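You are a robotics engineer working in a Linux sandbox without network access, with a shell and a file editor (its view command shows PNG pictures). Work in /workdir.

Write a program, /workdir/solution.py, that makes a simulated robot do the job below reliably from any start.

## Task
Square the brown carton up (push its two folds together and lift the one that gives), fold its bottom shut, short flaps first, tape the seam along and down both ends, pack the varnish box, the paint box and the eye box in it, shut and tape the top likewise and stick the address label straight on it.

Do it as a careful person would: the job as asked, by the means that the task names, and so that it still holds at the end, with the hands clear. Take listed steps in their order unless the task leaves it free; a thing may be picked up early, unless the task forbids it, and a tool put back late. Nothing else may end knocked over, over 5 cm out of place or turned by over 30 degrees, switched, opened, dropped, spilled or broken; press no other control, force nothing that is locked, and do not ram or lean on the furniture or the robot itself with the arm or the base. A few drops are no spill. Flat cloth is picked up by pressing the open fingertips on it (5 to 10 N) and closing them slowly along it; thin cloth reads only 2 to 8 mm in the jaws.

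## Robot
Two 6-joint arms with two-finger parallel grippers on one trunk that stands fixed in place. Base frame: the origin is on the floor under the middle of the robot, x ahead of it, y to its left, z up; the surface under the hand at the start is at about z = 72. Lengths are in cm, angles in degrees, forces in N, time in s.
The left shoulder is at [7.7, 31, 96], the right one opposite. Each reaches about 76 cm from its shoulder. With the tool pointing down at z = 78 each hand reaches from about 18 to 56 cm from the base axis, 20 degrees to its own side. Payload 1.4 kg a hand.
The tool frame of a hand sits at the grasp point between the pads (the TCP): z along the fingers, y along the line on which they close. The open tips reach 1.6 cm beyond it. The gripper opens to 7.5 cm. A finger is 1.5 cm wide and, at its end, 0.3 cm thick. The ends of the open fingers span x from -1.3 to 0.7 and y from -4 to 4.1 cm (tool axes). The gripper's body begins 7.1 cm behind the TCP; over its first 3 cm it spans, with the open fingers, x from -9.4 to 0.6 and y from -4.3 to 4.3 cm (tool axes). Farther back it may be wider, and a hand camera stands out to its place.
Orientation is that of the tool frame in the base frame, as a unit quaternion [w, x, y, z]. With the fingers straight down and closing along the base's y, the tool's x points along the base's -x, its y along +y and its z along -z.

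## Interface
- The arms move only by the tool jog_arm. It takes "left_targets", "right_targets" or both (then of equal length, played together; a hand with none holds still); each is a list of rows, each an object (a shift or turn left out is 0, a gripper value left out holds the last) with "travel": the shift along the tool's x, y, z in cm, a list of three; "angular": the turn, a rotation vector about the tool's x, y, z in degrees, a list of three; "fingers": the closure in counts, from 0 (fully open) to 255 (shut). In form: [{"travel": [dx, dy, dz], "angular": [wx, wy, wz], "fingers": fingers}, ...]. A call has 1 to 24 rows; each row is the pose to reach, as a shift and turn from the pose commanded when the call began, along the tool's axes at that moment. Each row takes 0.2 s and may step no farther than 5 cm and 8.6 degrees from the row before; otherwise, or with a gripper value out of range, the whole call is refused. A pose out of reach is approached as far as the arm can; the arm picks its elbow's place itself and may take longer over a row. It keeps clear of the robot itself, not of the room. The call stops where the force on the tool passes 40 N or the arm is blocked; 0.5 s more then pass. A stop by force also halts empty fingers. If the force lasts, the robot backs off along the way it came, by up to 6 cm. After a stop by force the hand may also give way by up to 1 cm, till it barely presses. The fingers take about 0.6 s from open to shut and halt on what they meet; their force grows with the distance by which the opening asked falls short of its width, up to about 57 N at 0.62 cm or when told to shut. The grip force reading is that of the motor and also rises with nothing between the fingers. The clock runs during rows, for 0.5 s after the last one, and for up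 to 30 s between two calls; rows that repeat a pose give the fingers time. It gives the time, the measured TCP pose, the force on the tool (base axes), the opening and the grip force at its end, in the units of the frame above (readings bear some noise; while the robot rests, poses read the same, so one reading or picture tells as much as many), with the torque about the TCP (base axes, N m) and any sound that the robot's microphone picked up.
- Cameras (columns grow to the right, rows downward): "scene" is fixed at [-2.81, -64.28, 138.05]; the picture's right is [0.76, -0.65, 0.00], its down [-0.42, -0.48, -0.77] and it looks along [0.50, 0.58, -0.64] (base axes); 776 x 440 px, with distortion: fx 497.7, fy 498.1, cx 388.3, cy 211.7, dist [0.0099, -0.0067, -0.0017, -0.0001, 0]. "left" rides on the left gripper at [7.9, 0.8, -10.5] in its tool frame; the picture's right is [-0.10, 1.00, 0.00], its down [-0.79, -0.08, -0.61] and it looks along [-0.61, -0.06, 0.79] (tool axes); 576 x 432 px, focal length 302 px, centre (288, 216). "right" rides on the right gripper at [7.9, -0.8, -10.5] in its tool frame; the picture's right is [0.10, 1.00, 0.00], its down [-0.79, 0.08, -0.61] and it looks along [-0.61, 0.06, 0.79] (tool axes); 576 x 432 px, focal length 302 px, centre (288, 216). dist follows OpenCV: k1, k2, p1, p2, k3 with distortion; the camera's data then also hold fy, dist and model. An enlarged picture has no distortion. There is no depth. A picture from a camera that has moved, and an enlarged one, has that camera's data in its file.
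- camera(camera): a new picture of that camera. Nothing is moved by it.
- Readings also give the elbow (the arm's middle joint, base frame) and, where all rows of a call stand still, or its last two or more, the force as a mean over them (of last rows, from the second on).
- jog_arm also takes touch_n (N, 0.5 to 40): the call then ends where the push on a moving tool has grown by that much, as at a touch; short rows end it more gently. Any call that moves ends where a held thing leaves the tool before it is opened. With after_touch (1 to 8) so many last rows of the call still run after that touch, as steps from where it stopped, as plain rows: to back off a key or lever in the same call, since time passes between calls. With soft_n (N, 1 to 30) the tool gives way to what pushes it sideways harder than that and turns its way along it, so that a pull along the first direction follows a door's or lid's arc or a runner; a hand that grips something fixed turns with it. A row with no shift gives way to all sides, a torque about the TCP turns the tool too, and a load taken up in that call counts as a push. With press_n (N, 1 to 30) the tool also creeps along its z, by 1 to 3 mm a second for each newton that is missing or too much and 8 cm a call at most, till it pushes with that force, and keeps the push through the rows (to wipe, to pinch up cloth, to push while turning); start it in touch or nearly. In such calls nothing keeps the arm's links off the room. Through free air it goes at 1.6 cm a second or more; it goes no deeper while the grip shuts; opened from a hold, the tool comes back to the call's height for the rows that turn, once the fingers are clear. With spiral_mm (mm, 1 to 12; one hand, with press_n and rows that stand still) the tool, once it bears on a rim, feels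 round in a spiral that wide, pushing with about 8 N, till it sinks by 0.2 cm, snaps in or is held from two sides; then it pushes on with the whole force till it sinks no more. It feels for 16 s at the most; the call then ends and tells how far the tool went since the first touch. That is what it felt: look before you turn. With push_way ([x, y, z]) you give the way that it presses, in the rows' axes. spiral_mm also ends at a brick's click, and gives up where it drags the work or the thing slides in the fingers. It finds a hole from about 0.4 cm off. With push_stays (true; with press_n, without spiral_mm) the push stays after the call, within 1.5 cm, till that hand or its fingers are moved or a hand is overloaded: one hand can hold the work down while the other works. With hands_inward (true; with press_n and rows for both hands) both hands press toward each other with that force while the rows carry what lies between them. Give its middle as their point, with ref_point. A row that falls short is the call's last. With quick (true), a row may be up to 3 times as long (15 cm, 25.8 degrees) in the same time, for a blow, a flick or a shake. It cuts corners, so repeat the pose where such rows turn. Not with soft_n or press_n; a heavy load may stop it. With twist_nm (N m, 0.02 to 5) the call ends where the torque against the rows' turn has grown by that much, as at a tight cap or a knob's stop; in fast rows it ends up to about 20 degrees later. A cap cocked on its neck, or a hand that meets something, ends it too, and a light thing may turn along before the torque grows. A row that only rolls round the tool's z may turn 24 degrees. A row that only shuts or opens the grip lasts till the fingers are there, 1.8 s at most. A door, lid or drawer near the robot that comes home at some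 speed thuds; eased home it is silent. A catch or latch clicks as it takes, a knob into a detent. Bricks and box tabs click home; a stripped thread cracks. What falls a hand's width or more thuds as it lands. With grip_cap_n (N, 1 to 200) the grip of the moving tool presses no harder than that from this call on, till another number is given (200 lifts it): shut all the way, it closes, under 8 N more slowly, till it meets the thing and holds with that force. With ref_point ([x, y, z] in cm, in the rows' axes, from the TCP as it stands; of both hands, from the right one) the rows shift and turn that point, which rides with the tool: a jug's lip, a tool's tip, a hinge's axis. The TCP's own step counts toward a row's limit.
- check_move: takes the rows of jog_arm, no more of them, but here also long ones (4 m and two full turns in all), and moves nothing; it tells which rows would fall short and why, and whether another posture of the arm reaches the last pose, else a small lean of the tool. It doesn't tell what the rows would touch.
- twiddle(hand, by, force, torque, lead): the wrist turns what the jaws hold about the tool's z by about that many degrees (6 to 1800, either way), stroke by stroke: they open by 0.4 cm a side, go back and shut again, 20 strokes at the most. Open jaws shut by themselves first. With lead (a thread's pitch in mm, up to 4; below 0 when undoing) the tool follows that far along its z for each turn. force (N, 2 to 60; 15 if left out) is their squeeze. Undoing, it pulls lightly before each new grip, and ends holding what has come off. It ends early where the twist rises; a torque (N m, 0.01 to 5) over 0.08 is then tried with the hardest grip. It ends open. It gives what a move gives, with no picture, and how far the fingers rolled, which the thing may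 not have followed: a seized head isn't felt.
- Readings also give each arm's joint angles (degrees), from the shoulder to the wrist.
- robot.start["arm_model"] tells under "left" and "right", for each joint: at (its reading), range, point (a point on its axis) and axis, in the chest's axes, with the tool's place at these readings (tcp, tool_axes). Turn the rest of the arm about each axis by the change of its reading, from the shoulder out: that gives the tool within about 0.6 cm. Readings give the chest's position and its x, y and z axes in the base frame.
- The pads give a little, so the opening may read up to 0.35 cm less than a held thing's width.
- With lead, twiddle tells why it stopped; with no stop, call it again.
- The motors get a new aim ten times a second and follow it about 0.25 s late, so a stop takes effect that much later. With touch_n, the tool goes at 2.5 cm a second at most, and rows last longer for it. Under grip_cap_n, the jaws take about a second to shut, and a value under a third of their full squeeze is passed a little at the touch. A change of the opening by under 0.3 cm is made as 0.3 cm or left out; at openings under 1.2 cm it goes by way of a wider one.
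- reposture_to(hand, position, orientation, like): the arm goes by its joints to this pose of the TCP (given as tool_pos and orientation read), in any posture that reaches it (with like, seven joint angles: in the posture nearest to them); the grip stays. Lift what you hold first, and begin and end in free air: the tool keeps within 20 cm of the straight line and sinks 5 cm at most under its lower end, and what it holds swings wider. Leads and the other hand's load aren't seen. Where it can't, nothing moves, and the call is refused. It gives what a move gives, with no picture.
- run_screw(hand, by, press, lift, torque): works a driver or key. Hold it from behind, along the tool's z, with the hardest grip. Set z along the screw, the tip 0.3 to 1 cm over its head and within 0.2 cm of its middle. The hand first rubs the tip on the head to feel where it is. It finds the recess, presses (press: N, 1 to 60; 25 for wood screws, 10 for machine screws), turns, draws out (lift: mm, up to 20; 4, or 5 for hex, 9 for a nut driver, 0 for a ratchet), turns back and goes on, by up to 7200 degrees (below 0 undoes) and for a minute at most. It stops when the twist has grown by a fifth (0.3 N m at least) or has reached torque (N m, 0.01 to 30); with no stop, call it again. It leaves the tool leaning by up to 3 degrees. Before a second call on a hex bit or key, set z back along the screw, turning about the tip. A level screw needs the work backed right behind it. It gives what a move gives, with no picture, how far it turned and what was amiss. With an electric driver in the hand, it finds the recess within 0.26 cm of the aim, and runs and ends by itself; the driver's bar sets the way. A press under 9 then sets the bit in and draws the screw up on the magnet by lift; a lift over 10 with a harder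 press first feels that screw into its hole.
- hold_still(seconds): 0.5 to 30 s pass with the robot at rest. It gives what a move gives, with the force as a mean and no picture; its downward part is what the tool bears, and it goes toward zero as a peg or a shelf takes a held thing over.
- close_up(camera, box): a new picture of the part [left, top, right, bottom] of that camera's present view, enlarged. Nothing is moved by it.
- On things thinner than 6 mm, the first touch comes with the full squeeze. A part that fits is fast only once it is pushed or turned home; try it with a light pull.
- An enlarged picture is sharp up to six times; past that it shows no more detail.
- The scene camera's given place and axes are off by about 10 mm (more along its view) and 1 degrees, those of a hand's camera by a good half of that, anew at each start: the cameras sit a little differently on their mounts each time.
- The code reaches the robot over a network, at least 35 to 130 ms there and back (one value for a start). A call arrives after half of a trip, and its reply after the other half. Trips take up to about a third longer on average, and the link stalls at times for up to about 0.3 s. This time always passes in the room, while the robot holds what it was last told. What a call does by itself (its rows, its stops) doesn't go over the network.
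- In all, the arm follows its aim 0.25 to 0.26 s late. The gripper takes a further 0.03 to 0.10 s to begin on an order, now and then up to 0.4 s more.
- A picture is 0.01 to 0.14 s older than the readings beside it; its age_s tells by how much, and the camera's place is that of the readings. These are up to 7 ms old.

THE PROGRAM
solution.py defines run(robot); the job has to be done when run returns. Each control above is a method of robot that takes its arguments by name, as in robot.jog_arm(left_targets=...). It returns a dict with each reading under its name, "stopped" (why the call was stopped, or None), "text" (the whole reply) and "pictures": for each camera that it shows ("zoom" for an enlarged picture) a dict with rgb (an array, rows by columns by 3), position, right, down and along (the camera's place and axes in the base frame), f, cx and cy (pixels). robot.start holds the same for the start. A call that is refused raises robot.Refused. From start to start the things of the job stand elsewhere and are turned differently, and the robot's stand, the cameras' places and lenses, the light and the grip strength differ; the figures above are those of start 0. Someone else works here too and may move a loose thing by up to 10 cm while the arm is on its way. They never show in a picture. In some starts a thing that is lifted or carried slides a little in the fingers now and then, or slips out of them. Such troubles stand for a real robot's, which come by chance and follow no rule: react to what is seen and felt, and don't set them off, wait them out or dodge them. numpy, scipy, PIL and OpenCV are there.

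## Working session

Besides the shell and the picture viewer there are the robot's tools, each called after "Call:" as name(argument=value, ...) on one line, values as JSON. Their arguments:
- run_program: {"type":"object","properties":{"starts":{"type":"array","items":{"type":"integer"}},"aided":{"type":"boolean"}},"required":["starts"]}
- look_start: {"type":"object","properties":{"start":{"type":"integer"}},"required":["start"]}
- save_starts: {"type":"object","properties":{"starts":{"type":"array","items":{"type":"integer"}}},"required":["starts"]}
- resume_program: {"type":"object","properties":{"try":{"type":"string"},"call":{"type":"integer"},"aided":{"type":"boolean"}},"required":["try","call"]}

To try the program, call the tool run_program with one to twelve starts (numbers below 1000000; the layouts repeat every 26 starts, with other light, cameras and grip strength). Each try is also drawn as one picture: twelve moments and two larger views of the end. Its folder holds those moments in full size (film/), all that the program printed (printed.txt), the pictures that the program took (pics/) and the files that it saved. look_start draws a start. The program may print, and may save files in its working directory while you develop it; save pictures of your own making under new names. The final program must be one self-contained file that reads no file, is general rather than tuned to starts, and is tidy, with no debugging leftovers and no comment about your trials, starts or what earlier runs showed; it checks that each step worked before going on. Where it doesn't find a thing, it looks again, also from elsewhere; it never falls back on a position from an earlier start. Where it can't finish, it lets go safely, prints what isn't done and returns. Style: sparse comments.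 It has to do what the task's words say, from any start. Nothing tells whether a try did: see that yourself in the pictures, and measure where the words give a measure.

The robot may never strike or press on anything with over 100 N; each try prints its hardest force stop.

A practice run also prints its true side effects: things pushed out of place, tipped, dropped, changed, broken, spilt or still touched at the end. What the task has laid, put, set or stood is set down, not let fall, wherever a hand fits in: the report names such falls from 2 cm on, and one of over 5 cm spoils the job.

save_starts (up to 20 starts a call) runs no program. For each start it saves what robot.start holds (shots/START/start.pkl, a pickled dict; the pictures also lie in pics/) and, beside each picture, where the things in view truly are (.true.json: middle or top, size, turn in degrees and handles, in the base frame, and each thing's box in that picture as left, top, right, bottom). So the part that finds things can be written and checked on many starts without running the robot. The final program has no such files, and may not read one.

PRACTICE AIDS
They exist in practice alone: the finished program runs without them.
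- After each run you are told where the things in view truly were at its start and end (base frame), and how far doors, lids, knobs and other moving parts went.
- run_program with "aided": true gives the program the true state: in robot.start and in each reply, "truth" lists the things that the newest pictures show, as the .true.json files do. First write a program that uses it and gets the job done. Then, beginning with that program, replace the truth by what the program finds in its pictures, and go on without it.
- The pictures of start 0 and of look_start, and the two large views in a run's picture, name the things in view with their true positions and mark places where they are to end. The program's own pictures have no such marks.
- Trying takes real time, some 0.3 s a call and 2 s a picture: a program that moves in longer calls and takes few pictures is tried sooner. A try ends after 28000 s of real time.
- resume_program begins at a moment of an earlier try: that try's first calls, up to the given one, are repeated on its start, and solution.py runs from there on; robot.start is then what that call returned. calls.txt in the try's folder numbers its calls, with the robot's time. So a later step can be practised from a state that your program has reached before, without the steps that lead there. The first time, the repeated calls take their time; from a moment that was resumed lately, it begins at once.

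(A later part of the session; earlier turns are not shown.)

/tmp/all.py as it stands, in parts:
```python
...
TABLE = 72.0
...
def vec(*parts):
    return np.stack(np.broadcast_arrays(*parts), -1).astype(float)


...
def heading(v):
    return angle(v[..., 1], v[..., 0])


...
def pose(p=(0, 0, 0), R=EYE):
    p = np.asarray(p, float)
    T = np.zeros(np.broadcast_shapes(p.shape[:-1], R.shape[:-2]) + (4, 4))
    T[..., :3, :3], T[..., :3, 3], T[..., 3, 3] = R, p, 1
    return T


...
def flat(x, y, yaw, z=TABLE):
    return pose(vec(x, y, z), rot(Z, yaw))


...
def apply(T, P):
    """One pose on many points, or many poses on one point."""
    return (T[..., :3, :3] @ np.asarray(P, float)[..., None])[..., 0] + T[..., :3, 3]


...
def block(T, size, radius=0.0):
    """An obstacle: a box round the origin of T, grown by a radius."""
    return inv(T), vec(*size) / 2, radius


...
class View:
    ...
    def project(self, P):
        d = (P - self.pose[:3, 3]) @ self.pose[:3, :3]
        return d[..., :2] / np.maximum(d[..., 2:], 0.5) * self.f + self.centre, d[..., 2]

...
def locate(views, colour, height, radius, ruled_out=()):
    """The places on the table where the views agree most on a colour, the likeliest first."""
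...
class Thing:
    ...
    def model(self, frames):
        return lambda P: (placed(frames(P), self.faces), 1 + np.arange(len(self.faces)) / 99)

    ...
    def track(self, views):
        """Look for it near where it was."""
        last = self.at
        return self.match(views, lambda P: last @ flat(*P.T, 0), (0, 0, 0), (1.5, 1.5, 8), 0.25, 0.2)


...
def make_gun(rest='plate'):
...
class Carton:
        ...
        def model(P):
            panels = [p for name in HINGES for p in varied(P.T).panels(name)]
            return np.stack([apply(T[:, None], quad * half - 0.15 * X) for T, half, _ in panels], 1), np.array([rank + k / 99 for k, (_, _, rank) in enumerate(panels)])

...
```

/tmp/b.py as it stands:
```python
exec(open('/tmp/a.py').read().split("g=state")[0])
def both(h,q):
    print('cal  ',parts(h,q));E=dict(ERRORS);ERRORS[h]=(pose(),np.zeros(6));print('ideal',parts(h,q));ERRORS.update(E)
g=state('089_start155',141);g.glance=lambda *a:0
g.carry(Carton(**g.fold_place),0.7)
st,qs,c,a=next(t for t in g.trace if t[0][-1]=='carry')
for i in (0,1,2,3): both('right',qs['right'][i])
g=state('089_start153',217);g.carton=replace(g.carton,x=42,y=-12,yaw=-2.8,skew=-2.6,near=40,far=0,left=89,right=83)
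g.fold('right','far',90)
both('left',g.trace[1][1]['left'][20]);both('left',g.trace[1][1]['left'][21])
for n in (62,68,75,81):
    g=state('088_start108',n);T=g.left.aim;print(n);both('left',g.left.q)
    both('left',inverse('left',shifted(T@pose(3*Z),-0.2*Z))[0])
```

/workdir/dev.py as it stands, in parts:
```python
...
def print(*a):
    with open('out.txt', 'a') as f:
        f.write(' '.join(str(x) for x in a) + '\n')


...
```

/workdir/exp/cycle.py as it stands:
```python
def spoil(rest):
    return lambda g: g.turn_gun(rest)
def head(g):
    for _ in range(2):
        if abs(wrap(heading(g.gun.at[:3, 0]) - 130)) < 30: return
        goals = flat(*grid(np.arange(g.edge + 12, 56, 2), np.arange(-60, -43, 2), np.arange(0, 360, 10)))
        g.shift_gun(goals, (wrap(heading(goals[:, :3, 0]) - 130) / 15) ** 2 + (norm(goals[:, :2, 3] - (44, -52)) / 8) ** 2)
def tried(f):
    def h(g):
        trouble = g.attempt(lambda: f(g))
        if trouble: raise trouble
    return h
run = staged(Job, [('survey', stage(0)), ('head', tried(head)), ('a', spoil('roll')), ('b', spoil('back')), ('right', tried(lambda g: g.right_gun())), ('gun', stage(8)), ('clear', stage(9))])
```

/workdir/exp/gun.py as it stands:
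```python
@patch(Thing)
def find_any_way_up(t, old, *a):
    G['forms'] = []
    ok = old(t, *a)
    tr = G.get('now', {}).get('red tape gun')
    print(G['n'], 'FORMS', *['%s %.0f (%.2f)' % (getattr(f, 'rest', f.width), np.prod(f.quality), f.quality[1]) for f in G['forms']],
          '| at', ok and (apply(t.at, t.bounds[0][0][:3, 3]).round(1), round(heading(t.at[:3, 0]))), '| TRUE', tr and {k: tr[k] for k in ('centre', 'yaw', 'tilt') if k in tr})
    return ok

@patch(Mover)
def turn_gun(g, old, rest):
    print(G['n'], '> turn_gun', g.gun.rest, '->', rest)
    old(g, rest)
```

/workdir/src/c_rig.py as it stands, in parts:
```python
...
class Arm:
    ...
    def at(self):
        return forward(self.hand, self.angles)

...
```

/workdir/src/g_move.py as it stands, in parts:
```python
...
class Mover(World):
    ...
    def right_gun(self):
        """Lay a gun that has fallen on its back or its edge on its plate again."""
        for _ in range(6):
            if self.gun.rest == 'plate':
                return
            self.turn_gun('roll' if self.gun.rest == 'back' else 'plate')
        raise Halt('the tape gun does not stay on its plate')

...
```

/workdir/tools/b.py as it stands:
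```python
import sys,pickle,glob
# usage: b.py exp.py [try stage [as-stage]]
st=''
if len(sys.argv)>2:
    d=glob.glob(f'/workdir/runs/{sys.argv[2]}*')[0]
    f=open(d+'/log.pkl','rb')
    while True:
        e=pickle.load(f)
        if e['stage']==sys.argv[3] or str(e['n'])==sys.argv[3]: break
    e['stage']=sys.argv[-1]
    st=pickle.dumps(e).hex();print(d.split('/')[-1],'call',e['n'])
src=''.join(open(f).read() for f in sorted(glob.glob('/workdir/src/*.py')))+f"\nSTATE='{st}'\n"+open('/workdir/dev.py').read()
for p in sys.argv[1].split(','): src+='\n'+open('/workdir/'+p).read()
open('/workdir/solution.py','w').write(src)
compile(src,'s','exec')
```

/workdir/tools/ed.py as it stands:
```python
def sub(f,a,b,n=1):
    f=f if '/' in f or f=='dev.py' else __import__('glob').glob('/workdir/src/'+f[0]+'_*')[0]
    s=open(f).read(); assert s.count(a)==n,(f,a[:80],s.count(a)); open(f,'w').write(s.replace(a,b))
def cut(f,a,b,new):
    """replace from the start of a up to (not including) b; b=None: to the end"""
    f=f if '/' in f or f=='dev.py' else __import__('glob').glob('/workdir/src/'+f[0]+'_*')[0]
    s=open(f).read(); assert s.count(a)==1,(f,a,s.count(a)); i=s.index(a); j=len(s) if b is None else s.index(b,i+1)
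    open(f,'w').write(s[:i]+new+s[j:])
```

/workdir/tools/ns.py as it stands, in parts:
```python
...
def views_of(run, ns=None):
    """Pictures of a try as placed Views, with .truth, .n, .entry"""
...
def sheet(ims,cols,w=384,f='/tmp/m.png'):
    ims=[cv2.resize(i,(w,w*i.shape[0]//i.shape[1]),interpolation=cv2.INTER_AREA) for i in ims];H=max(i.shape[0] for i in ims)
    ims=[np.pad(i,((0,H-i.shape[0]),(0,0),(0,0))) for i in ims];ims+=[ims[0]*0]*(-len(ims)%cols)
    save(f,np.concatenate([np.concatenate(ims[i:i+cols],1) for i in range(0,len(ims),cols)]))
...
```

Call:
resume_program(try="096_start210", call=713, aided=true)

```text
start 210: the program ran to its end; ended at 1651 s after 135 calls; force stops 0; side effects: none; picture: runs/100_start210/film.png
truly, at the start (base frame, cm): brown carton middle [51.1, -21.2, 72.2], turned -70.0 degrees; varnish box middle [41.7, 8.4, 74.1], turned -131.0 degrees; brown carton inside top [46.9, -22.7, 79.8], turned -70.0 degrees; paint box middle [56.0, 20.3, 73.6], turned 82.0 degrees; eye box middle [45.1, 21.2, 73.4], turned 25.0 degrees; address label middle [53.0, 3.0, 79.5], turned -104.0 degrees; brown carton left bottom flap middle [42.0, -21.3, 72.8], turned to 0.0 degrees (shut 90.0, open 0.0); brown carton front bottom flap middle [42.7, -24.2, 72.2], turned to 0.0 degrees (shut 90.0, open 0.0); brown carton back bottom flap middle [47.7, -38.3, 73.1], turned to 0.0 degrees (shut 90.0, open 0.0); brown carton left wall middle [50.1, -18.4, 72.8], turned to 2.0 degrees (shut 90.0, open 0.0); brown carton back wall middle [56.1, -35.4, 73.1], turned to 178.0 degrees (shut 90.0, open 0.0); gift tray middle [35.3, 55.0, 73.7], turned -90.0 degrees; brown carton left top flap middle [58.1, -15.6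, 72.8], turned to 0.0 degrees (shut 90.0, open 0.0); brown carton front top flap middle [59.4, -18.3, 72.2], turned to 0.0 degrees (shut 90.0, open 0.0); brown carton back top flap middle [64.5, -32.4, 73.1], turned to 0.0 degrees (shut 90.0, open 0.0); folded yellow t-shirt middle [56.5, 54.6, 75.0], turned -89.0 degrees
truly, at the end (base frame, cm): brown carton middle [50.9, -14.0, 77.2], turned -45.0 degrees; varnish box middle [49.2, -16.9, 74.9], turned -54.0 degrees; paint box middle [43.7, -21.4, 74.3], turned 133.0 degrees; eye box middle [44.7, -23.2, 77.3], turned -45.0 degrees; address label middle [53.0, 3.0, 79.5], turned -104.0 degrees; brown carton back top flap middle [41.8, -23.0, 85.1], turned to 42.3 degrees (shut 90.0, open 0.0); brown carton back wall middle [40.0, -24.8, 77.2], turned to 90.3 degrees (shut 90.0, open 0.0); brown carton right top flap middle [50.3, -24.3, 82.2], turned to 86.4 degrees (shut 90.0, open 0.0); brown carton left top flap middle [40.6, -14.5, 82.2], turned to 86.5 degrees (shut 90.0, open 0.0); brown carton front top flap middle [49.1, -15.8, 85.1], turned to 43.4 degrees (shut 90.0, open 0.0); brown carton right wall middle [53.0, -27.0, 77.2], turned to 89.7 degrees (shut 90.0, open 0.0); brown carton left wall middle [38.0, -11.8, 77.2], turned to 89.7 degrees (shut 90.0, open 0.0)
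truly, parts that move: brown carton left bottom flap turns from 90 (shut) to 0 (open) degrees: 0 at the start, 0 to 0 on the way, 0 at the end; brown carton front bottom flap turns from 90 (shut) to 0 (open) degrees: 0 at the start, 0 to 0 on the way, 0 at the end; brown carton back bottom flap turns from 90 (shut) to 0 (open) degrees: 0 at the start, 0 to 0 on the way, 0 at the end; brown carton left wall turns from 90 (shut) to 0 (open) degrees: 2 at the start, 2 to 89.7 on the way, 89.7 at the end; brown carton back wall turns from 90 (shut) to 0 (open) degrees: 178 at the start, 90.3 to 178 on the way, 90.3 at the end; brown carton left top flap turns from 90 (shut) to 0 (open) degrees: 0 at the start, 0 to 86.5 on the way, 86.5 at the end; brown carton front top flap turns from 90 (shut) to 0 (open) degrees: 0 at the start, 0 to 43.4 on the way, 43.4 at the end; brown carton back top flap turns from 90 (shut) to 0 (open) degrees: 0 at the start, 0 to 42.3 on the way, 42.3 at the end
```

```bash
cd /workdir; grep -v SEEN runs/100_start210/out.txt | cut -c1-230 | head -70
```

```text
== head call 52 t 96.5
== seek call 57 t 1379.6
57 > search tape gun
61 FORMS plate 15 (0.23) roll 17 (0.30) back 106 (0.67) blade 28 (0.48) | at (array([ 69.1, -59.6,  75.4]), 129) | TRUE None
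67 FORMS back 232 (0.46) | at (array([ 69.1, -59.6,  75.4]), 129) | TRUE {'centre': [64.7, -51.4, 74.7], 'yaw': 130.0, 'tilt': 176}
== ready call 67 t 1398.7
67 > turn_gun back -> roll
67 > slide tape gun [ 55.  -49.7] {'right': array([[ 3.4, -0.8,  5.3],
       [ 1. , -0.8,  5.3]])} 8.9
74 > pick right tape gun
78 seen tape gun True [189.04   0.65] err 0.3 0.5 yaw -2.1
  score 232 ['right'] ['f', 'pick'] -5 [5.4 5.4 5.4 5.4 0.8]
TROUBLE 78 the right hand cannot reach its work ['turn_gun', 'turn_gun', 'shift', 'pick', 'choose']
Taking stock, because the right hand cannot reach its work.
90 > turn_gun back -> roll
90 > slide tape gun [ 52. -48.] {'right': array([[ 3.4, -0.8,  5.3],
       [ 1. , -0.8,  5.3]])} 8.9
98 > pick right tape gun
101 seen tape gun True [158.31   0.63] err 0.3 0.4 yaw -3.1
106 > release right [ 52.7 -61.4]
119 FORMS roll 162 (0.40) | at (array([ 62.5, -60.1,  75.5]), 159) | TRUE {'centre': [54.0, -56.8, 76.9], 'yaw': 158.0, 'tilt': 90}
119 > turn_gun roll -> plate
119 > slide tape gun [ 45.3 -44.7] {'right': array([[ 3.46,  2.9 , 10.82],
       [ 1.06,  2.9 , 10.82]])} 8.9
126 > pick right tape gun
129 seen tape gun False [149.66  -0.21] 
129 > search tape gun
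133 FORMS plate 111 (0.68) roll 31 (0.40) back 23 (0.21) blade 45 (0.42) | at (array([ 63.1, -43.3,  74.4]), 172) | TRUE {'centre': [54.2, -43.4, 74.9], 'yaw': 170.0, 'tilt': 0}
139 FORMS plate 318 (0.69) | at (array([ 63.1, -43.4,  74.4]), 171) | TRUE {'centre': [54.2, -43.4, 74.9], 'yaw': 170.0, 'tilt': 0}
TROUBLE 139 the tape gun has fallen over ['turn_gun', 'turn_gun', 'shift', 'pick', 'still_there']
Taking stock, because the tape gun has fallen over.
151 > pick right tape gun
  score 15 ['right'] ['f', 'pick'] 5 [5.4 5.1 5.4 5.4 5.4]
154 seen tape gun True [145.3    0.69] err 0.4 0.7 yaw -1.2
159 > release right [ 46.5 -48. ]
== gun call 163 t 1603.4
163 > pick right tape gun
167 seen tape gun True [345.2   0.8] err -0.2 0.2 yaw 0.6
174 > release right [ 56.1 -56. ]
180 seen tape gun True [322.68   0.77] err -0.1 -0.4 yaw -0.9
== clear call 180 t 1633.3
== end call 187 t 1650.6
```

```bash
cd /workdir; PYTHONPATH=tools python3 - <<'E'
from ed import *
sub('l',"for _ in range(6):","for _ in range(9):")
sub('/workdir/exp/cycle.py',"('b', spoil('back')), ","")
E
python3 tools/b.py exp/full.py,exp/gun.py,exp/cycle.py; cat runs/096_start232/printed.txt; ls runs/096_start232/pics | grep png | tail -42 | tr '\n' ' '
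```

```text
Taking stock, because the left hand was stopped on its way.
Taking stock, because the label is not in the fingers.
Taking stock, because the label is not in the fingers.
755_scene.png 773_left.png 774_right.png 775_scene.png 796_left.png 797_right.png 798_scene.png 822_left.png 823_right.png 824_scene.png 835_left.png 836_right.png 837_scene.png 840_left.png 841_right.png 842_scene.png 860_left.png 861_right.png 862_scene.png 875_left.png 876_right.png 877_scene.png 880_left.png 881_right.png 882_scene.png 892_left.png 893_right.png 894_scene.png 899_right.png 900_scene.png 910_left.png 911_scene.png 913_left.png 914_scene.png 930_left.png 931_scene.png 981_left.png 982_right.png 983_scene.png 989_left.png 990_right.png 991_scene.png 
```

Call:
run_program(starts=[207,210,186], aided=true)

```text
start 207: the program ran to its end; ended at 460 s after 230 calls; force stops 0; side effects: none; picture: runs/101_start207/film.png
truly, at the start (base frame, cm): varnish box middle [27.7, -1.8, 74.1], turned -62.0 degrees; brown carton inside top [34.3, -19.5, 79.8], turned -90.0 degrees; paint box middle [38.4, -1.2, 73.6], turned -148.0 degrees; eye box middle [38.5, 21.2, 73.4], turned 71.0 degrees; address label middle [50.3, 7.0, 79.5], turned -90.0 degrees; folded yellow t-shirt middle [41.5, 54.5, 75.0], turned -89.0 degrees; folded blue t-shirt middle [40.7, 54.9, 73.0], turned -91.0 degrees; brown carton back bottom flap middle [29.9, -34.5, 73.1], turned to 0.0 degrees (shut 90.0, open 0.0); brown carton front bottom flap middle [29.9, -19.5, 72.2], turned to 0.0 degrees (shut 90.0, open 0.0); brown carton left bottom flap middle [30.3, -16.5, 72.8], turned to 0.0 degrees (shut 90.0, open 0.0); brown carton back wall middle [38.8, -34.5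, 73.1], turned to 178.0 degrees (shut 90.0, open 0.0); brown carton left wall middle [38.8, -16.5, 72.8], turned to 2.0 degrees (shut 90.0, open 0.0); brown carton right bottom flap middle [30.3, -37.5, 72.4], turned to -0.0 degrees (shut 90.0, open 0.0); brown carton right wall middle [38.8, -37.5, 72.4], turned to 2.0 degrees (shut 90.0, open 0.0); brown carton back top flap middle [47.7, -34.5, 73.1], turned to 0.0 degrees (shut 90.0, open 0.0); brown carton left top flap middle [47.3, -16.5, 72.8], turned to 0.0 degrees (shut 90.0, open 0.0)
truly, at the end (base frame, cm): brown carton middle [38.7, -19.1, 72.2], turned -90.0 degrees; varnish box middle [27.7, -1.8, 74.1], turned -62.0 degrees; brown carton inside top [34.3, -19.1, 79.8], turned -90.0 degrees; paint box middle [38.4, -1.2, 73.6], turned -148.0 degrees; eye box middle [38.5, 21.2, 73.4], turned 71.0 degrees; address label middle [50.3, 7.0, 79.5], turned -90.0 degrees; brown carton back bottom flap middle [29.9, -34.1, 73.1], turned to 0.0 degrees (shut 90.0, open 0.0); brown carton right bottom flap middle [30.3, -37.2, 72.4], turned to -0.0 degrees (shut 90.0, open 0.0); gift tray middle [20.3, 55.0, 73.7], turned -90.0 degrees; brown carton back wall middle [38.8, -34.1, 73.1], turned to 178.0 degrees (shut 90.0, open 0.0); brown carton right wall middle [38.8, -37.1, 72.4], turned to 2.0 degrees (shut 90.0, open 0.0); folded yellow t-shirt middle [41.5, 54.5, 75.0], turned -89.0 degrees; folded blue t-shirt middle [40.7, 54.9, 73.0], turned -91.0 degrees; brown carton front bottom flap middle [29.8, -19.2, 72.2], turned to 0.0 degrees (shut 90.0, open 0.0); brown carton right top flap middle [47.3, -37.1, 72.4], turned to -0.0 degrees (shut 90.0, open 0.0); brown carton back top flap middle [47.7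, -34.1, 73.1], turned to 0.0 degrees (shut 90.0, open 0.0)
truly, parts that move: brown carton back bottom flap turns from 90 (shut) to 0 (open) degrees: 0 at the start, 0 to 0 on the way, 0 at the end; brown carton front bottom flap turns from 90 (shut) to 0 (open) degrees: 0 at the start, 0 to 0 on the way, 0 at the end; brown carton left bottom flap turns from 90 (shut) to 0 (open) degrees: 0 at the start, 0 to 0 on the way, 0 at the end; brown carton back wall turns from 90 (shut) to 0 (open) degrees: 178 at the start, 178 to 178 on the way, 178 at the end; brown carton left wall turns from 90 (shut) to 0 (open) degrees: 2 at the start, 2 to 2 on the way, 2 at the end; brown carton right bottom flap turns from 90 (shut) to 0 (open) degrees: -0 at the start, -0 to -0 on the way, -0 at the end; brown carton right wall turns from 90 (shut) to 0 (open) degrees: 2 at the start, 2 to 2 on the way, 2 at the end; brown carton back top flap turns from 90 (shut) to 0 (open) degrees: 0 at the start, 0 to 0 on the way, 0 at the end

start 210: the program ran to its end; ended at 343 s after 171 calls; force stops 0; side effects: none; picture: runs/101_start210/film.png
truly, at the start (base frame, cm): brown carton middle [51.1, -21.2, 72.2], turned -70.0 degrees; varnish box middle [41.7, 8.4, 74.1], turned -131.0 degrees; brown carton inside top [46.9, -22.7, 79.8], turned -70.0 degrees; paint box middle [56.0, 20.3, 73.6], turned 82.0 degrees; eye box middle [45.1, 21.2, 73.4], turned 25.0 degrees; address label middle [53.0, 3.0, 79.5], turned -104.0 degrees; brown carton left bottom flap middle [42.0, -21.3, 72.8], turned to 0.0 degrees (shut 90.0, open 0.0); brown carton front bottom flap middle [42.7, -24.2, 72.2], turned to 0.0 degrees (shut 90.0, open 0.0); brown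 carton back bottom flap middle [47.7, -38.3, 73.1], turned to 0.0 degrees (shut 90.0, open 0.0); brown carton left wall middle [50.1, -18.4, 72.8], turned to 2.0 degrees (shut 90.0, open 0.0); brown carton back wall middle [56.1, -35.4, 73.1], turned to 178.0 degrees (shut 90.0, open 0.0); gift tray middle [35.3, 55.0, 73.7], turned -90.0 degrees; brown carton left top flap middle [58.1, -15.6, 72.8], turned to 0.0 degrees (shut 90.0, open 0.0); brown carton front top flap middle [59.4, -18.3, 72.2], turned to 0.0 degrees (shut 90.0, open 0.0); brown carton back top flap middle [64.5, -32.4, 73.1], turned to 0.0 degrees (shut 90.0, open 0.0); folded yellow t-shirt middle [56.5, 54.6, 75.0], turned -89.0 degrees
truly, at the end (base frame, cm): brown carton middle [51.1, -21.2, 72.2], turned -70.0 degrees; varnish box middle [41.7, 8.4, 74.1], turned -131.0 degrees; brown carton inside top [46.9, -22.7, 79.8], turned -70.0 degrees; paint box middle [56.0, 20.3, 73.6], turned 82.0 degrees; eye box middle [45.1, 21.2, 73.4], turned 25.0 degrees; address label middle [53.0, 3.0, 79.5], turned -104.0 degrees; gift tray middle [35.3, 55.0, 73.7], turned -90.0 degrees; brown carton back bottom flap middle [47.7, -38.3, 73.1], turned to 0.4 degrees (shut 90.0, open 0.0); brown carton right bottom flap middle [49.1, -41.0, 72.4], turned to -0.0 degrees (shut 90.0, open 0.0); brown carton front bottom flap middle [42.7, -24.2, 72.2], turned to -0.0 degrees (shut 90.0, open 0.0); red tape gun middle [48.0, -61.1, 74.9], turned -162.0 degrees; brown carton left bottom flap middle [42.0, -21.3, 72.8], turned to 0.0 degrees (shut 90.0, open 0.0)
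truly, parts that move: brown carton left bottom flap turns from 90 (shut) to 0 (open) degrees: 0 at the start, 0 to 0 on the way, 0 at the end; brown carton front bottom flap turns from 90 (shut) to 0 (open) degrees: 0 at the start, 0 to 0 on the way, -0 at the end; brown carton back bottom flap turns from 90 (shut) to 0 (open) degrees: 0 at the start, 0 to 0.5 on the way, 0.4 at the end; brown carton left wall turns from 90 (shut) to 0 (open) degrees: 2 at the start, 2 to 2 on the way, 2 at the end; brown carton back wall turns from 90 (shut) to 0 (open) degrees: 178 at the start, 178 to 178 on the way, 178 at the end; brown carton left top flap turns from 90 (shut) to 0 (open) degrees: 0 at the start, 0 to 0 on the way, 0 at the end; brown carton front top flap turns from 90 (shut) to 0 (open) degrees: 0 at the start, 0 to 0 on the way, -0 at the end; brown carton back top flap turns from 90 (shut) to 0 (open) degrees: 0 at the start, 0 to 0 on the way, 0 at the end

start 186: the program ran to its end; ended at 691 s after 342 calls; force stops 0; side effects: none; picture: runs/101_start186/film.png
truly, at the start (base frame, cm): brown carton middle [38.8, -14.5, 72.2], turned -90.0 degrees; varnish box middle [31.3, 28.8, 74.1], turned 90.0 degrees; brown carton inside top [34.3, -14.5, 79.8], turned -90.0 degrees; paint box middle [27.0, 3.2, 73.6], turned -145.0 degrees; eye box middle [27.3, 19.8, 73.4], turned -170.0 degrees; address label middle [50.3, 12.0, 79.5], turned -90.0 degrees; brown carton left wall middle [38.8, -11.5, 72.8], turned to 2.0 degrees (shut 90.0, open 0.0); brown carton left bottom flap middle [30.3, -11.5, 72.8], turned to 0.0 degrees (shut 90.0, open 0.0); brown carton front bottom flap middle [29.9, -14.5, 72.2], turned to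 0.0 degrees (shut 90.0, open 0.0); brown carton left top flap middle [47.3, -11.5, 72.8], turned to 0.0 degrees (shut 90.0, open 0.0); brown carton front top flap middle [47.7, -14.5, 72.2], turned to 0.0 degrees (shut 90.0, open 0.0); brown carton back wall middle [38.8, -29.5, 73.1], turned to 178.0 degrees (shut 90.0, open 0.0); brown carton back bottom flap middle [29.9, -29.5, 73.1], turned to 0.0 degrees (shut 90.0, open 0.0); brown carton back top flap middle [47.7, -29.5, 73.1], turned to 0.0 degrees (shut 90.0, open 0.0); brown carton right wall middle [38.8, -32.5, 72.4], turned to 2.0 degrees (shut 90.0, open 0.0); brown carton right bottom flap middle [30.3, -32.5, 72.4], turned to -0.0 degrees (shut 90.0, open 0.0)
truly, at the end (base frame, cm): brown carton middle [38.0, -14.0, 72.2], turned -88.0 degrees; brown carton inside top [33.6, -14.2, 79.8], turned -88.0 degrees; paint box middle [27.0, 3.2, 73.6], turned -145.0 degrees; address label middle [50.3, 12.0, 79.5], turned -90.0 degrees; brown carton right bottom flap middle [30.2, -32.3, 72.4], turned to -0.1 degrees (shut 90.0, open 0.0); brown carton back bottom flap middle [29.7, -29.3, 73.1], turned to 0.3 degrees (shut 90.0, open 0.0); gift tray middle [20.3, 60.0, 73.7], turned -90.0 degrees; brown carton right wall middle [38.7, -32.0, 72.4], turned to 2.0 degrees (shut 90.0, open 0.0); brown carton back wall middle [38.6, -29.0, 73.1], turned to 178.0 degrees (shut 90.0, open 0.0); red tape gun middle [49.8, -53.7, 74.9], turned 93.0 degrees; brown carton right top flap middle [47.2, -31.7, 72.4], turned to -0.0 degrees (shut 90.0, open 0.0); brown carton back top flap middle [47.5, -28.6, 73.1], turned to 0.4 degrees (shut 90.0, open 0.0); brown carton front bottom flap middle [29.2, -14.3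, 72.2], turned to 0.0 degrees (shut 90.0, open 0.0)
truly, parts that move: brown carton left wall turns from 90 (shut) to 0 (open) degrees: 2 at the start, 2 to 2 on the way, 2 at the end; brown carton left bottom flap turns from 90 (shut) to 0 (open) degrees: 0 at the start, 0 to 0.3 on the way, 0.3 at the end; brown carton front bottom flap turns from 90 (shut) to 0 (open) degrees: 0 at the start, 0 to 0 on the way, 0 at the end; brown carton left top flap turns from 90 (shut) to 0 (open) degrees: 0 at the start, 0 to 0.2 on the way, 0.2 at the end; brown carton front top flap turns from 90 (shut) to 0 (open) degrees: 0 at the start, 0 to 0.1 on the way, 0.1 at the end; brown carton back wall turns from 90 (shut) to 0 (open) degrees: 178 at the start, 178 to 178 on the way, 178 at the end; brown carton back bottom flap turns from 90 (shut) to 0 (open) degrees: 0 at the start, 0 to 0.3 on the way, 0.3 at the end; brown carton back top flap turns from 90 (shut) to 0 (open) degrees: 0 at the start, 0 to 0.4 on the way, 0.4 at the end
```

```bash
cd /workdir; for d in runs/101*; do echo $d; sed -n '/== a call/,$p' $d/out.txt | cut -c1-200 | grep -v "^ *\["; done
```

```text
runs/101_start186
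== a call 78 t 172.4
78 > turn_gun plate -> roll
78 > pick right tape gun
81 seen tape gun True [50.1   0.68] err -0.3 0.6 yaw -0.7
86 > release right [ 44. -60.]
98 FORMS plate 201 (0.50) roll 223 (0.74) blade 115 (0.40) | at (array([ 41.9, -70.2,  75.5]), 95) | TRUE {'centre': [39.9, -61.9, 76.9], 'yaw': 95.0, 'tilt': 90}
== right call 98 t 212.7
98 > turn_gun roll -> plate
98 > slide tape gun [ 39.4 -57.3] {'right': array([[ 3.46,  2.9 , 10.82],
105 > pick right tape gun
109 seen tape gun False [18.85 -0.54] 
109 > search tape gun
113 FORMS | at False | TRUE {'centre': [30.5, -52.6, 74.7], 'yaw': 0.0, 'tilt': 175}
116 FORMS | at False | TRUE {'centre': [30.5, -52.6, 74.7], 'yaw': 0.0, 'tilt': 175}
119 FORMS | at False | TRUE None
122 FORMS | at False | TRUE {'centre': [30.5, -52.6, 74.7], 'yaw': 0.0, 'tilt': 175}
125 FORMS | at False | TRUE {'centre': [30.5, -52.6, 74.7], 'yaw': 0.0, 'tilt': 175}
128 FORMS | at False | TRUE {'centre': [30.5, -52.6, 74.7], 'yaw': 0.0, 'tilt': 175}
131 FORMS back 71 (0.36) | at (array([ 22.5, -48.2,  75.4]), -7) | TRUE {'centre': [30.5, -52.6, 74.7], 'yaw': 0.0, 'tilt': 175}
137 FORMS back 100 (0.22) | at (array([ 22.5, -50.8,  75.4]), 0) | TRUE {'centre': [30.5, -52.6, 74.7], 'yaw': 0.0, 'tilt': 175}
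TROUBLE 137 the tape gun has fallen over ['turn_gun', 'turn_gun', 'shift', 'pick', 'still_there']
Taking stock, because the tape gun has fallen over.
143 > turn_gun back -> roll
143 > pick right tape gun
146 seen tape gun True [162.46   0.65] err -0.0 -0.3 yaw -0.5
152 > release right [ 39.7 -57.7]
TROUBLE 155 the right hand cannot reach its work ['release', 'release', 'line', 'follow', 'command']
Taking stock, because the right hand cannot reach its work.
161 > turn_gun back -> roll
161 > pick right tape gun
164 seen tape gun True [32.91  0.28] err 4.0 2.3 yaw 9.0
172 seen tape gun True [25.68  0.28] err 4.6 2.1 yaw 9.9
  score 12 ['right'] ['f', 'pick'] 32 [5.4 5.4 5.4 5.4 0.8]
180 seen tape gun False [28.78  0.19] 
  score 26 ['right'] ['f', 'pick'] 12 [ 5.4 -0.2  5.4  3.2  0.8]
183 seen tape gun False [234.69  -0.26] 
  score 14 ['right'] ['f', 'pick'] 30 [5.4 5.4 5.4 5.4 0.8]
186 seen tape gun True [30.16  0.62] err 1.1 5.7 yaw -35.6
TROUBLE 186 the tape gun cannot be picked up ['right_gun', 'turn_gun', 'turn_gun', 'shift', 'pick']
Taking stock, because the tape gun cannot be picked up.
192 > search tape gun
196 FORMS plate 79 (0.54) roll 76 (0.70) back 38 (0.48) blade 75 (0.82) | at (array([ 54.6, -59.9,  74.4]), 150) | TRUE {'centre': [45.0, -57.3, 76.9], 'yaw': 163.0, 'tilt': 90}
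202 FORMS roll 195 (0.50) blade 125 (0.28) | at (array([ 53.9, -59.4,  75.5]), 162) | TRUE {'centre': [45.0, -57.3, 76.9], 'yaw': 163.0, 'tilt': 90}
202 > turn_gun roll -> plate
202 > slide tape gun [ 38.3 -50.5] {'right': array([[ 3.46,  2.9 , 10.82],
209 > pick right tape gun
212 seen tape gun False [36.43  0.06] 
  score 379 ['right'] ['f', 'pick'] -31 [5.4 5.4 5.4 5.4 3.9]
TROUBLE 212 the right hand cannot reach its work ['turn_gun', 'turn_gun', 'shift', 'pick', 'choose']
Taking stock, because the right hand cannot reach its work.
218 > turn_gun roll -> plate
218 > slide tape gun [ 41.5 -49.8] {'right': array([[ 3.46,  2.9 , 10.82],
225 > pick right tape gun
228 seen tape gun True [113.27   0.34] err -0.7 -2.0 yaw -0.0
  score 347 ['right'] ['f', 'pick'] -27 [5.4 5.4 5.4 5.4 3.6]
TROUBLE 228 the right hand cannot reach its work ['turn_gun', 'turn_gun', 'shift', 'pick', 'choose']
Taking stock, because the right hand cannot reach its work.
234 > turn_gun roll -> plate
234 > slide tape gun [ 46.5 -49.7] {'right': array([[ 3.46,  2.9 , 10.82],
241 > pick right tape gun
244 seen tape gun False [68.28  0.13] 
  score 457 ['right'] ['f', 'pick'] -39 [5.4 5.4 5.4 5.4 3.6]
TROUBLE 244 the right hand cannot reach its work ['turn_gun', 'turn_gun', 'shift', 'pick', 'choose']
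Taking stock, because the right hand cannot reach its work.
250 > turn_gun roll -> plate
250 > slide tape gun [ 47.1 -48.5] {'right': array([[ 3.46,  2.9 , 10.82],
257 > pick right tape gun
261 seen tape gun False [83.58  0.02] 
  score 444 ['right'] ['f', 'pick'] -38 [5.4 5.4 5.4 5.4 3.6]
TROUBLE 261 the right hand cannot reach its work ['turn_gun', 'turn_gun', 'shift', 'pick', 'choose']
Taking stock, because the right hand cannot reach its work.
267 > turn_gun roll -> plate
267 > slide tape gun [ 47.2 -48.4] {'right': array([[ 3.46,  2.9 , 10.82],
274 > pick right tape gun
278 seen tape gun False [79.68 -0.01] 
278 > search tape gun
282 FORMS plate 100 (0.79) roll 33 (0.25) back 49 (0.38) | at (array([ 52.6, -62.2,  74.4]), 94) | TRUE {'centre': [49.8, -53.7, 74.9], 'yaw': 93.0, 'tilt': 0}
288 FORMS plate 266 (0.80) roll 66 (0.26) | at (array([ 52.5, -62.1,  74.4]), 93) | TRUE {'centre': [49.8, -53.7, 74.9], 'yaw': 93.0, 'tilt': 0}
TROUBLE 288 the tape gun has fallen over ['turn_gun', 'turn_gun', 'shift', 'pick', 'still_there']
Taking stock, because the tape gun has fallen over.
== gun call 294 t 611.3
294 > pick right tape gun
  score 230 ['right'] ['f', 'pick'] -7 [5.4 5.4 5.4 5.4 5.4]
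TROUBLE 294 the right hand cannot reach its work ['return_gun', 'shift_gun', 'shift', 'pick', 'choose']
Taking stock, because the right hand cannot reach its work.
300 > pick right tape gun
  score 230 ['right'] ['f', 'pick'] -7 [5.4 5.4 5.4 5.4 5.4]
TROUBLE 300 the right hand cannot reach its work ['return_gun', 'shift_gun', 'shift', 'pick', 'choose']
Taking stock, because the right hand cannot reach its work.
306 > pick right tape gun
  score 230 ['right'] ['f', 'pick'] -7 [5.4 5.4 5.4 5.4 5.4]
TROUBLE 306 the right hand cannot reach its work ['return_gun', 'shift_gun', 'shift', 'pick', 'choose']
Taking stock, because the right hand cannot reach its work.
312 > pick right tape gun
  score 230 ['right'] ['f', 'pick'] -7 [5.4 5.4 5.4 5.4 5.4]
TROUBLE 312 the right hand cannot reach its work ['return_gun', 'shift_gun', 'shift', 'pick', 'choose']
Taking stock, because the right hand cannot reach its work.
318 > pick right tape gun
  score 230 ['right'] ['f', 'pick'] -7 [5.4 5.4 5.4 5.4 5.4]
TROUBLE 318 the right hand cannot reach its work ['return_gun', 'shift_gun', 'shift', 'pick', 'choose']
Taking stock, because the right hand cannot reach its work.
324 > pick right tape gun
  score 230 ['right'] ['f', 'pick'] -7 [5.4 5.4 5.4 5.4 5.4]
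TROUBLE 324 the right hand cannot reach its work ['return_gun', 'shift_gun', 'shift', 'pick', 'choose']
Taking stock, because the right hand cannot reach its work.
330 > pick right tape gun
  score 230 ['right'] ['f', 'pick'] -7 [5.4 5.4 5.4 5.4 5.4]
TROUBLE 330 the right hand cannot reach its work ['return_gun', 'shift_gun', 'shift', 'pick', 'choose']
Taking stock, because the right hand cannot reach its work.
336 > pick right tape gun
  score 230 ['right'] ['f', 'pick'] -7 [5.4 5.4 5.4 5.4 5.4]
TROUBLE 336 the right hand cannot reach its work ['return_gun', 'shift_gun', 'shift', 'pick', 'choose']
Taking stock, because the right hand cannot reach its work.
342 > pick right tape gun
  score 230 ['right'] ['f', 'pick'] -7 [5.4 5.4 5.4 5.4 5.4]
TROUBLE 342 the right hand cannot reach its work ['return_gun', 'shift_gun', 'shift', 'pick', 'choose']
HALT Halt('the right hand cannot reach its work') [('attempt', 2161), ('return_gun', 1899), ('shift_gun', 1384), ('shift', 1325), ('pick', 1264), ('choose', 474)]
runs/101_start207
== a call 65 t 142.4
65 > turn_gun plate -> roll
65 > pick right tape gun
  score 19 ['right'] ['f', 'pick'] 14 [5.4 5.4 5.4 5.4 0.8]
68 seen tape gun True [19.79  0.79] err 0.1 0.5 yaw -1.3
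73 > release right [ 43. -52.]
85 FORMS roll 200 (0.45) | at (array([ 51.2, -58.7,  75.5]), 159) | TRUE {'centre': [43.4, -56.0, 76.9], 'yaw': 160.0, 'tilt': 90}
== right call 85 t 181.7
85 > turn_gun roll -> plate
85 > slide tape gun [ 39.9 -49.3] {'right': array([[ 3.46,  2.9 , 10.82],
92 > pick right tape gun
95 seen tape gun True [138.07   0.42] err 3.5 -6.1 yaw 37.8
  score 312 ['right'] ['f', 'pick'] -23 [5.4 5.4 5.4 5.4 3.2]
TROUBLE 95 the right hand cannot reach its work ['turn_gun', 'turn_gun', 'shift', 'pick', 'choose']
Taking stock, because the right hand cannot reach its work.
101 > turn_gun roll -> plate
101 > slide tape gun [ 39.8 -49.9] {'right': array([[ 3.46,  2.9 , 10.82],
108 > pick right tape gun
111 seen tape gun True [128.07   0.37] err 4.3 -6.8 yaw 49.4
  score 346 ['right'] ['f', 'pick'] -27 [5.4 4.8 5.4 5.4 3.2]
TROUBLE 111 the right hand cannot reach its work ['turn_gun', 'turn_gun', 'shift', 'pick', 'choose']
Taking stock, because the right hand cannot reach its work.
117 > turn_gun roll -> plate
117 > slide tape gun [ 38.6 -51.9] {'right': array([[ 3.46,  2.9 , 10.82],
124 > pick right tape gun
127 seen tape gun True [98.79  0.34] err 3.2 -4.7 yaw 40.4
  score 213 ['right'] ['f', 'pick'] 0 [5.4 5.4 5.4 5.4 3.2]
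TROUBLE 127 the right hand cannot reach its work ['turn_gun', 'turn_gun', 'shift', 'pick', 'choose']
Taking stock, because the right hand cannot reach its work.
133 > turn_gun roll -> plate
133 > slide tape gun [ 37.5 -53.9] {'right': array([[ 3.46,  2.9 , 10.82],
140 > pick right tape gun
143 seen tape gun False [92.84  0.01] 
  score 1275 ['right'] ['f', 'pick'] -90 [5.4 5.4 5.4 5.4 3.4]
TROUBLE 143 the right hand cannot reach its work ['turn_gun', 'turn_gun', 'shift', 'pick', 'choose']
Taking stock, because the right hand cannot reach its work.
149 > turn_gun roll -> plate
149 > slide tape gun [ 40.1 -54.4] {'right': array([[ 3.46,  2.9 , 10.82],
156 > pick right tape gun
159 seen tape gun False [85.32 -0.05] 
159 > search tape gun
163 FORMS plate 65 (0.54) roll 40 (0.80) back 54 (0.73) blade 51 (0.43) | at (array([ 60.6, -61. ,  74.4]), 150) | TRUE None
169 FORMS plate 416 (0.73) | at (array([ 61. , -59.8,  74.4]), 152) | TRUE {'centre': [53.0, -57.7, 74.9], 'yaw': 152.0, 'tilt': 0}
TROUBLE 169 the tape gun has fallen over ['turn_gun', 'turn_gun', 'shift', 'pick', 'still_there']
Taking stock, because the tape gun has fallen over.
== gun call 175 t 365.9
175 > slide tape gun [ 48.5 -55.4] {'right': array([[3.4, 0.8, 5.3],
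182 > pick right tape gun
  score 209 ['right'] ['f', 'pick'] 0 [5.4 5.4 5.4 5.4 5.4]
TROUBLE 182 the right hand cannot reach its work ['return_gun', 'shift_gun', 'shift', 'pick', 'choose']
Taking stock, because the right hand cannot reach its work.
188 > pick right tape gun
  score 209 ['right'] ['f', 'pick'] 0 [5.4 5.4 5.4 5.4 5.4]
TROUBLE 188 the right hand cannot reach its work ['return_gun', 'shift_gun', 'shift', 'pick', 'choose']
Taking stock, because the right hand cannot reach its work.
194 > pick right tape gun
  score 209 ['right'] ['f', 'pick'] 0 [5.4 5.4 5.4 5.4 5.4]
TROUBLE 194 the right hand cannot reach its work ['return_gun', 'shift_gun', 'shift', 'pick', 'choose']
Taking stock, because the right hand cannot reach its work.
200 > pick right tape gun
  score 209 ['right'] ['f', 'pick'] 0 [5.4 5.4 5.4 5.4 5.4]
TROUBLE 200 the right hand cannot reach its work ['return_gun', 'shift_gun', 'shift', 'pick', 'choose']
Taking stock, because the right hand cannot reach its work.
206 > pick right tape gun
  score 209 ['right'] ['f', 'pick'] 0 [5.4 5.4 5.4 5.4 5.4]
TROUBLE 206 the right hand cannot reach its work ['return_gun', 'shift_gun', 'shift', 'pick', 'choose']
Taking stock, because the right hand cannot reach its work.
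212 > pick right tape gun
  score 209 ['right'] ['f', 'pick'] 0 [5.4 5.4 5.4 5.4 5.4]
TROUBLE 212 the right hand cannot reach its work ['return_gun', 'shift_gun', 'shift', 'pick', 'choose']
Taking stock, because the right hand cannot reach its work.
218 > pick right tape gun
  score 209 ['right'] ['f', 'pick'] 0 [5.4 5.4 5.4 5.4 5.4]
TROUBLE 218 the right hand cannot reach its work ['return_gun', 'shift_gun', 'shift', 'pick', 'choose']
Taking stock, because the right hand cannot reach its work.
224 > pick right tape gun
  score 209 ['right'] ['f', 'pick'] 0 [5.4 5.4 5.4 5.4 5.4]
TROUBLE 224 the right hand cannot reach its work ['return_gun', 'shift_gun', 'shift', 'pick', 'choose']
Taking stock, because the right hand cannot reach its work.
230 > pick right tape gun
  score 209 ['right'] ['f', 'pick'] 0 [5.4 5.4 5.4 5.4 5.4]
TROUBLE 230 the right hand cannot reach its work ['return_gun', 'shift_gun', 'shift', 'pick', 'choose']
HALT Halt('the right hand cannot reach its work') [('attempt', 2161), ('return_gun', 1899), ('shift_gun', 1384), ('shift', 1325), ('pick', 1264), ('choose', 474)]
runs/101_start210
== a call 77 t 171.1
77 > turn_gun plate -> roll
77 > pick right tape gun
  score 19 ['right'] ['f', 'pick'] 20 [5.4 5.4 5.4 5.4 0.8]
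80 seen tape gun True [145.71   0.71] err 0.1 0.7 yaw -0.6
85 > release right [ 46.5 -52. ]
96 FORMS plate 164 (0.33) roll 233 (0.73) blade 169 (0.48) | at (array([ 46.6, -62.2,  75.5]), 111) | TRUE {'centre': [42.8, -53.9, 76.9], 'yaw': 109.0, 'tilt': 90}
== right call 96 t 204.6
96 > turn_gun roll -> plate
96 > pick right tape gun
99 seen tape gun True [75.32  0.66] err 0.5 -2.4 yaw -0.4
104 > release right [ 57.3 -63.6]
115 FORMS plate 341 (0.72) back 132 (0.26) blade 105 (0.23) | at (array([ 61.9, -56.3,  74.4]), -161) | TRUE {'centre': [54.3, -59.8, 74.9], 'yaw': -162.0, 'tilt': 0}
== gun call 115 t 242.3
115 > slide tape gun [ 46.3 -60.8] {'right': array([[3.4, 0.8, 5.3],
123 > pick right tape gun
  score 250 ['right'] ['f', 'pick'] -10 [5.4 4.2 5.4 5.4 3.2]
TROUBLE 123 the right hand cannot reach its work ['return_gun', 'shift_gun', 'shift', 'pick', 'choose']
Taking stock, because the right hand cannot reach its work.
129 > pick right tape gun
  score 250 ['right'] ['f', 'pick'] -10 [5.4 4.2 5.4 5.4 3.2]
TROUBLE 129 the right hand cannot reach its work ['return_gun', 'shift_gun', 'shift', 'pick', 'choose']
Taking stock, because the right hand cannot reach its work.
135 > pick right tape gun
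  score 250 ['right'] ['f', 'pick'] -10 [5.4 4.2 5.4 5.4 3.2]
TROUBLE 135 the right hand cannot reach its work ['return_gun', 'shift_gun', 'shift', 'pick', 'choose']
Taking stock, because the right hand cannot reach its work.
141 > pick right tape gun
  score 250 ['right'] ['f', 'pick'] -10 [5.4 4.2 5.4 5.4 3.2]
TROUBLE 141 the right hand cannot reach its work ['return_gun', 'shift_gun', 'shift', 'pick', 'choose']
Taking stock, because the right hand cannot reach its work.
147 > pick right tape gun
  score 250 ['right'] ['f', 'pick'] -10 [5.4 4.2 5.4 5.4 3.2]
TROUBLE 147 the right hand cannot reach its work ['return_gun', 'shift_gun', 'shift', 'pick', 'choose']
Taking stock, because the right hand cannot reach its work.
153 > pick right tape gun
  score 250 ['right'] ['f', 'pick'] -10 [5.4 4.2 5.4 5.4 3.2]
TROUBLE 153 the right hand cannot reach its work ['return_gun', 'shift_gun', 'shift', 'pick', 'choose']
Taking stock, because the right hand cannot reach its work.
159 > pick right tape gun
  score 250 ['right'] ['f', 'pick'] -10 [5.4 4.2 5.4 5.4 3.2]
TROUBLE 159 the right hand cannot reach its work ['return_gun', 'shift_gun', 'shift', 'pick', 'choose']
Taking stock, because the right hand cannot reach its work.
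165 > pick right tape gun
  score 250 ['right'] ['f', 'pick'] -10 [5.4 4.2 5.4 5.4 3.2]
TROUBLE 165 the right hand cannot reach its work ['return_gun', 'shift_gun', 'shift', 'pick', 'choose']
Taking stock, because the right hand cannot reach its work.
171 > pick right tape gun
  score 250 ['right'] ['f', 'pick'] -10 [5.4 4.2 5.4 5.4 3.2]
TROUBLE 171 the right hand cannot reach its work ['return_gun', 'shift_gun', 'shift', 'pick', 'choose']
HALT Halt('the right hand cannot reach its work') [('attempt', 2161), ('return_gun', 1899), ('shift_gun', 1384), ('shift', 1325), ('pick', 1264), ('choose', 474)]
```

```bash
cd /workdir; cat > /tmp/ov3.py <<'E'
from ns import *
ims=[]
for n,k in ((113,2),(116,3),(137,3)):
    V=views_of('101_start186',range(n-9,n+1))[-k:];s=V[0].entry
    T={t['name']:t for v in V for t in v.truth or []}['red tape gun'];true=s['G']['gauge']@flat(*T['centre'][:2],T['yaw'])
    t=make_gun('back');print(n,[v.camera for v in V],T['centre'],'hub',apply(true,t.sign[0]),'spots',locate(V,t.mark,t.sign[0][2],4,[block(pose(vec(20 - 50, 0, TABLE)), (98, 300, 60))])[:,:2].tolist())
    t.at=true;print('  track',t.track(V),t.quality,t.at[:2,3],heading(t.at[:3,0]))
    for v in V[-2:] if n<130 else V[:2]:
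        im=v.rgb.copy();F=t.model(lambda P:t.at[None])(None)[0][0]
        for f in F: cv2.polylines(im,[cv2.convexHull((v.project(f)[0]*16).round().astype(np.int32))],True,(0,255,0),1,cv2.LINE_AA,4)
        ims.append(im)
sheet(ims,3,480)
E
PYTHONPATH=tools:$PYTHONPATH python3 /tmp/ov3.py; ls runs/096_start232/pics | grep png | sort -n | tail -48 | tr '\n' ' '; grep -n -i "stop" runs/096_start232/calls.txt | head
```

```text
113 ['scene', 'left'] [30.5, -52.6, 74.7] hub [ 34.58 -53.03  74.9 ] spots [[10.0, -80.0], [10.0, -79.0], [10.0, -78.0]]
  track False None [ 31.17 -52.27] 0.6422672353304736
116 ['scene', 'left', 'right'] [30.5, -52.6, 74.7] hub [ 34.58 -53.03  74.9 ] spots [[35.0, -58.0]]
  track False None [ 31.17 -52.27] 0.6422672353304736
137 ['right', 'right', 'scene'] [30.5, -52.6, 74.7] hub [ 34.58 -53.03  74.9 ] spots [[36.0, -58.0]]
  track False None [ 31.17 -52.27] 0.6422672353304736
881_right.png 882_scene.png 892_left.png 893_right.png 894_scene.png 899_right.png 900_scene.png 910_left.png 911_scene.png 913_left.png 914_scene.png 930_left.png 931_scene.png 981_left.png 982_right.png 983_scene.png 989_left.png 990_right.png 991_scene.png 1000_left.png 1001_right.png 1002_scene.png 1005_left.png 1008_right.png 1010_left.png 1011_scene.png 1020_right.png 1021_scene.png 1031_left.png 1032_right.png 1033_scene.png 1036_left.png 1037_scene.png 1046_right.png 1047_scene.png 1057_left.png 1058_right.png 1059_scene.png 1062_left.png 1063_scene.png 1072_right.png 1073_scene.png 1091_right.png 1092_scene.png 1109_right.png 1110_scene.png 1120_right.png 1121_scene.png 
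```

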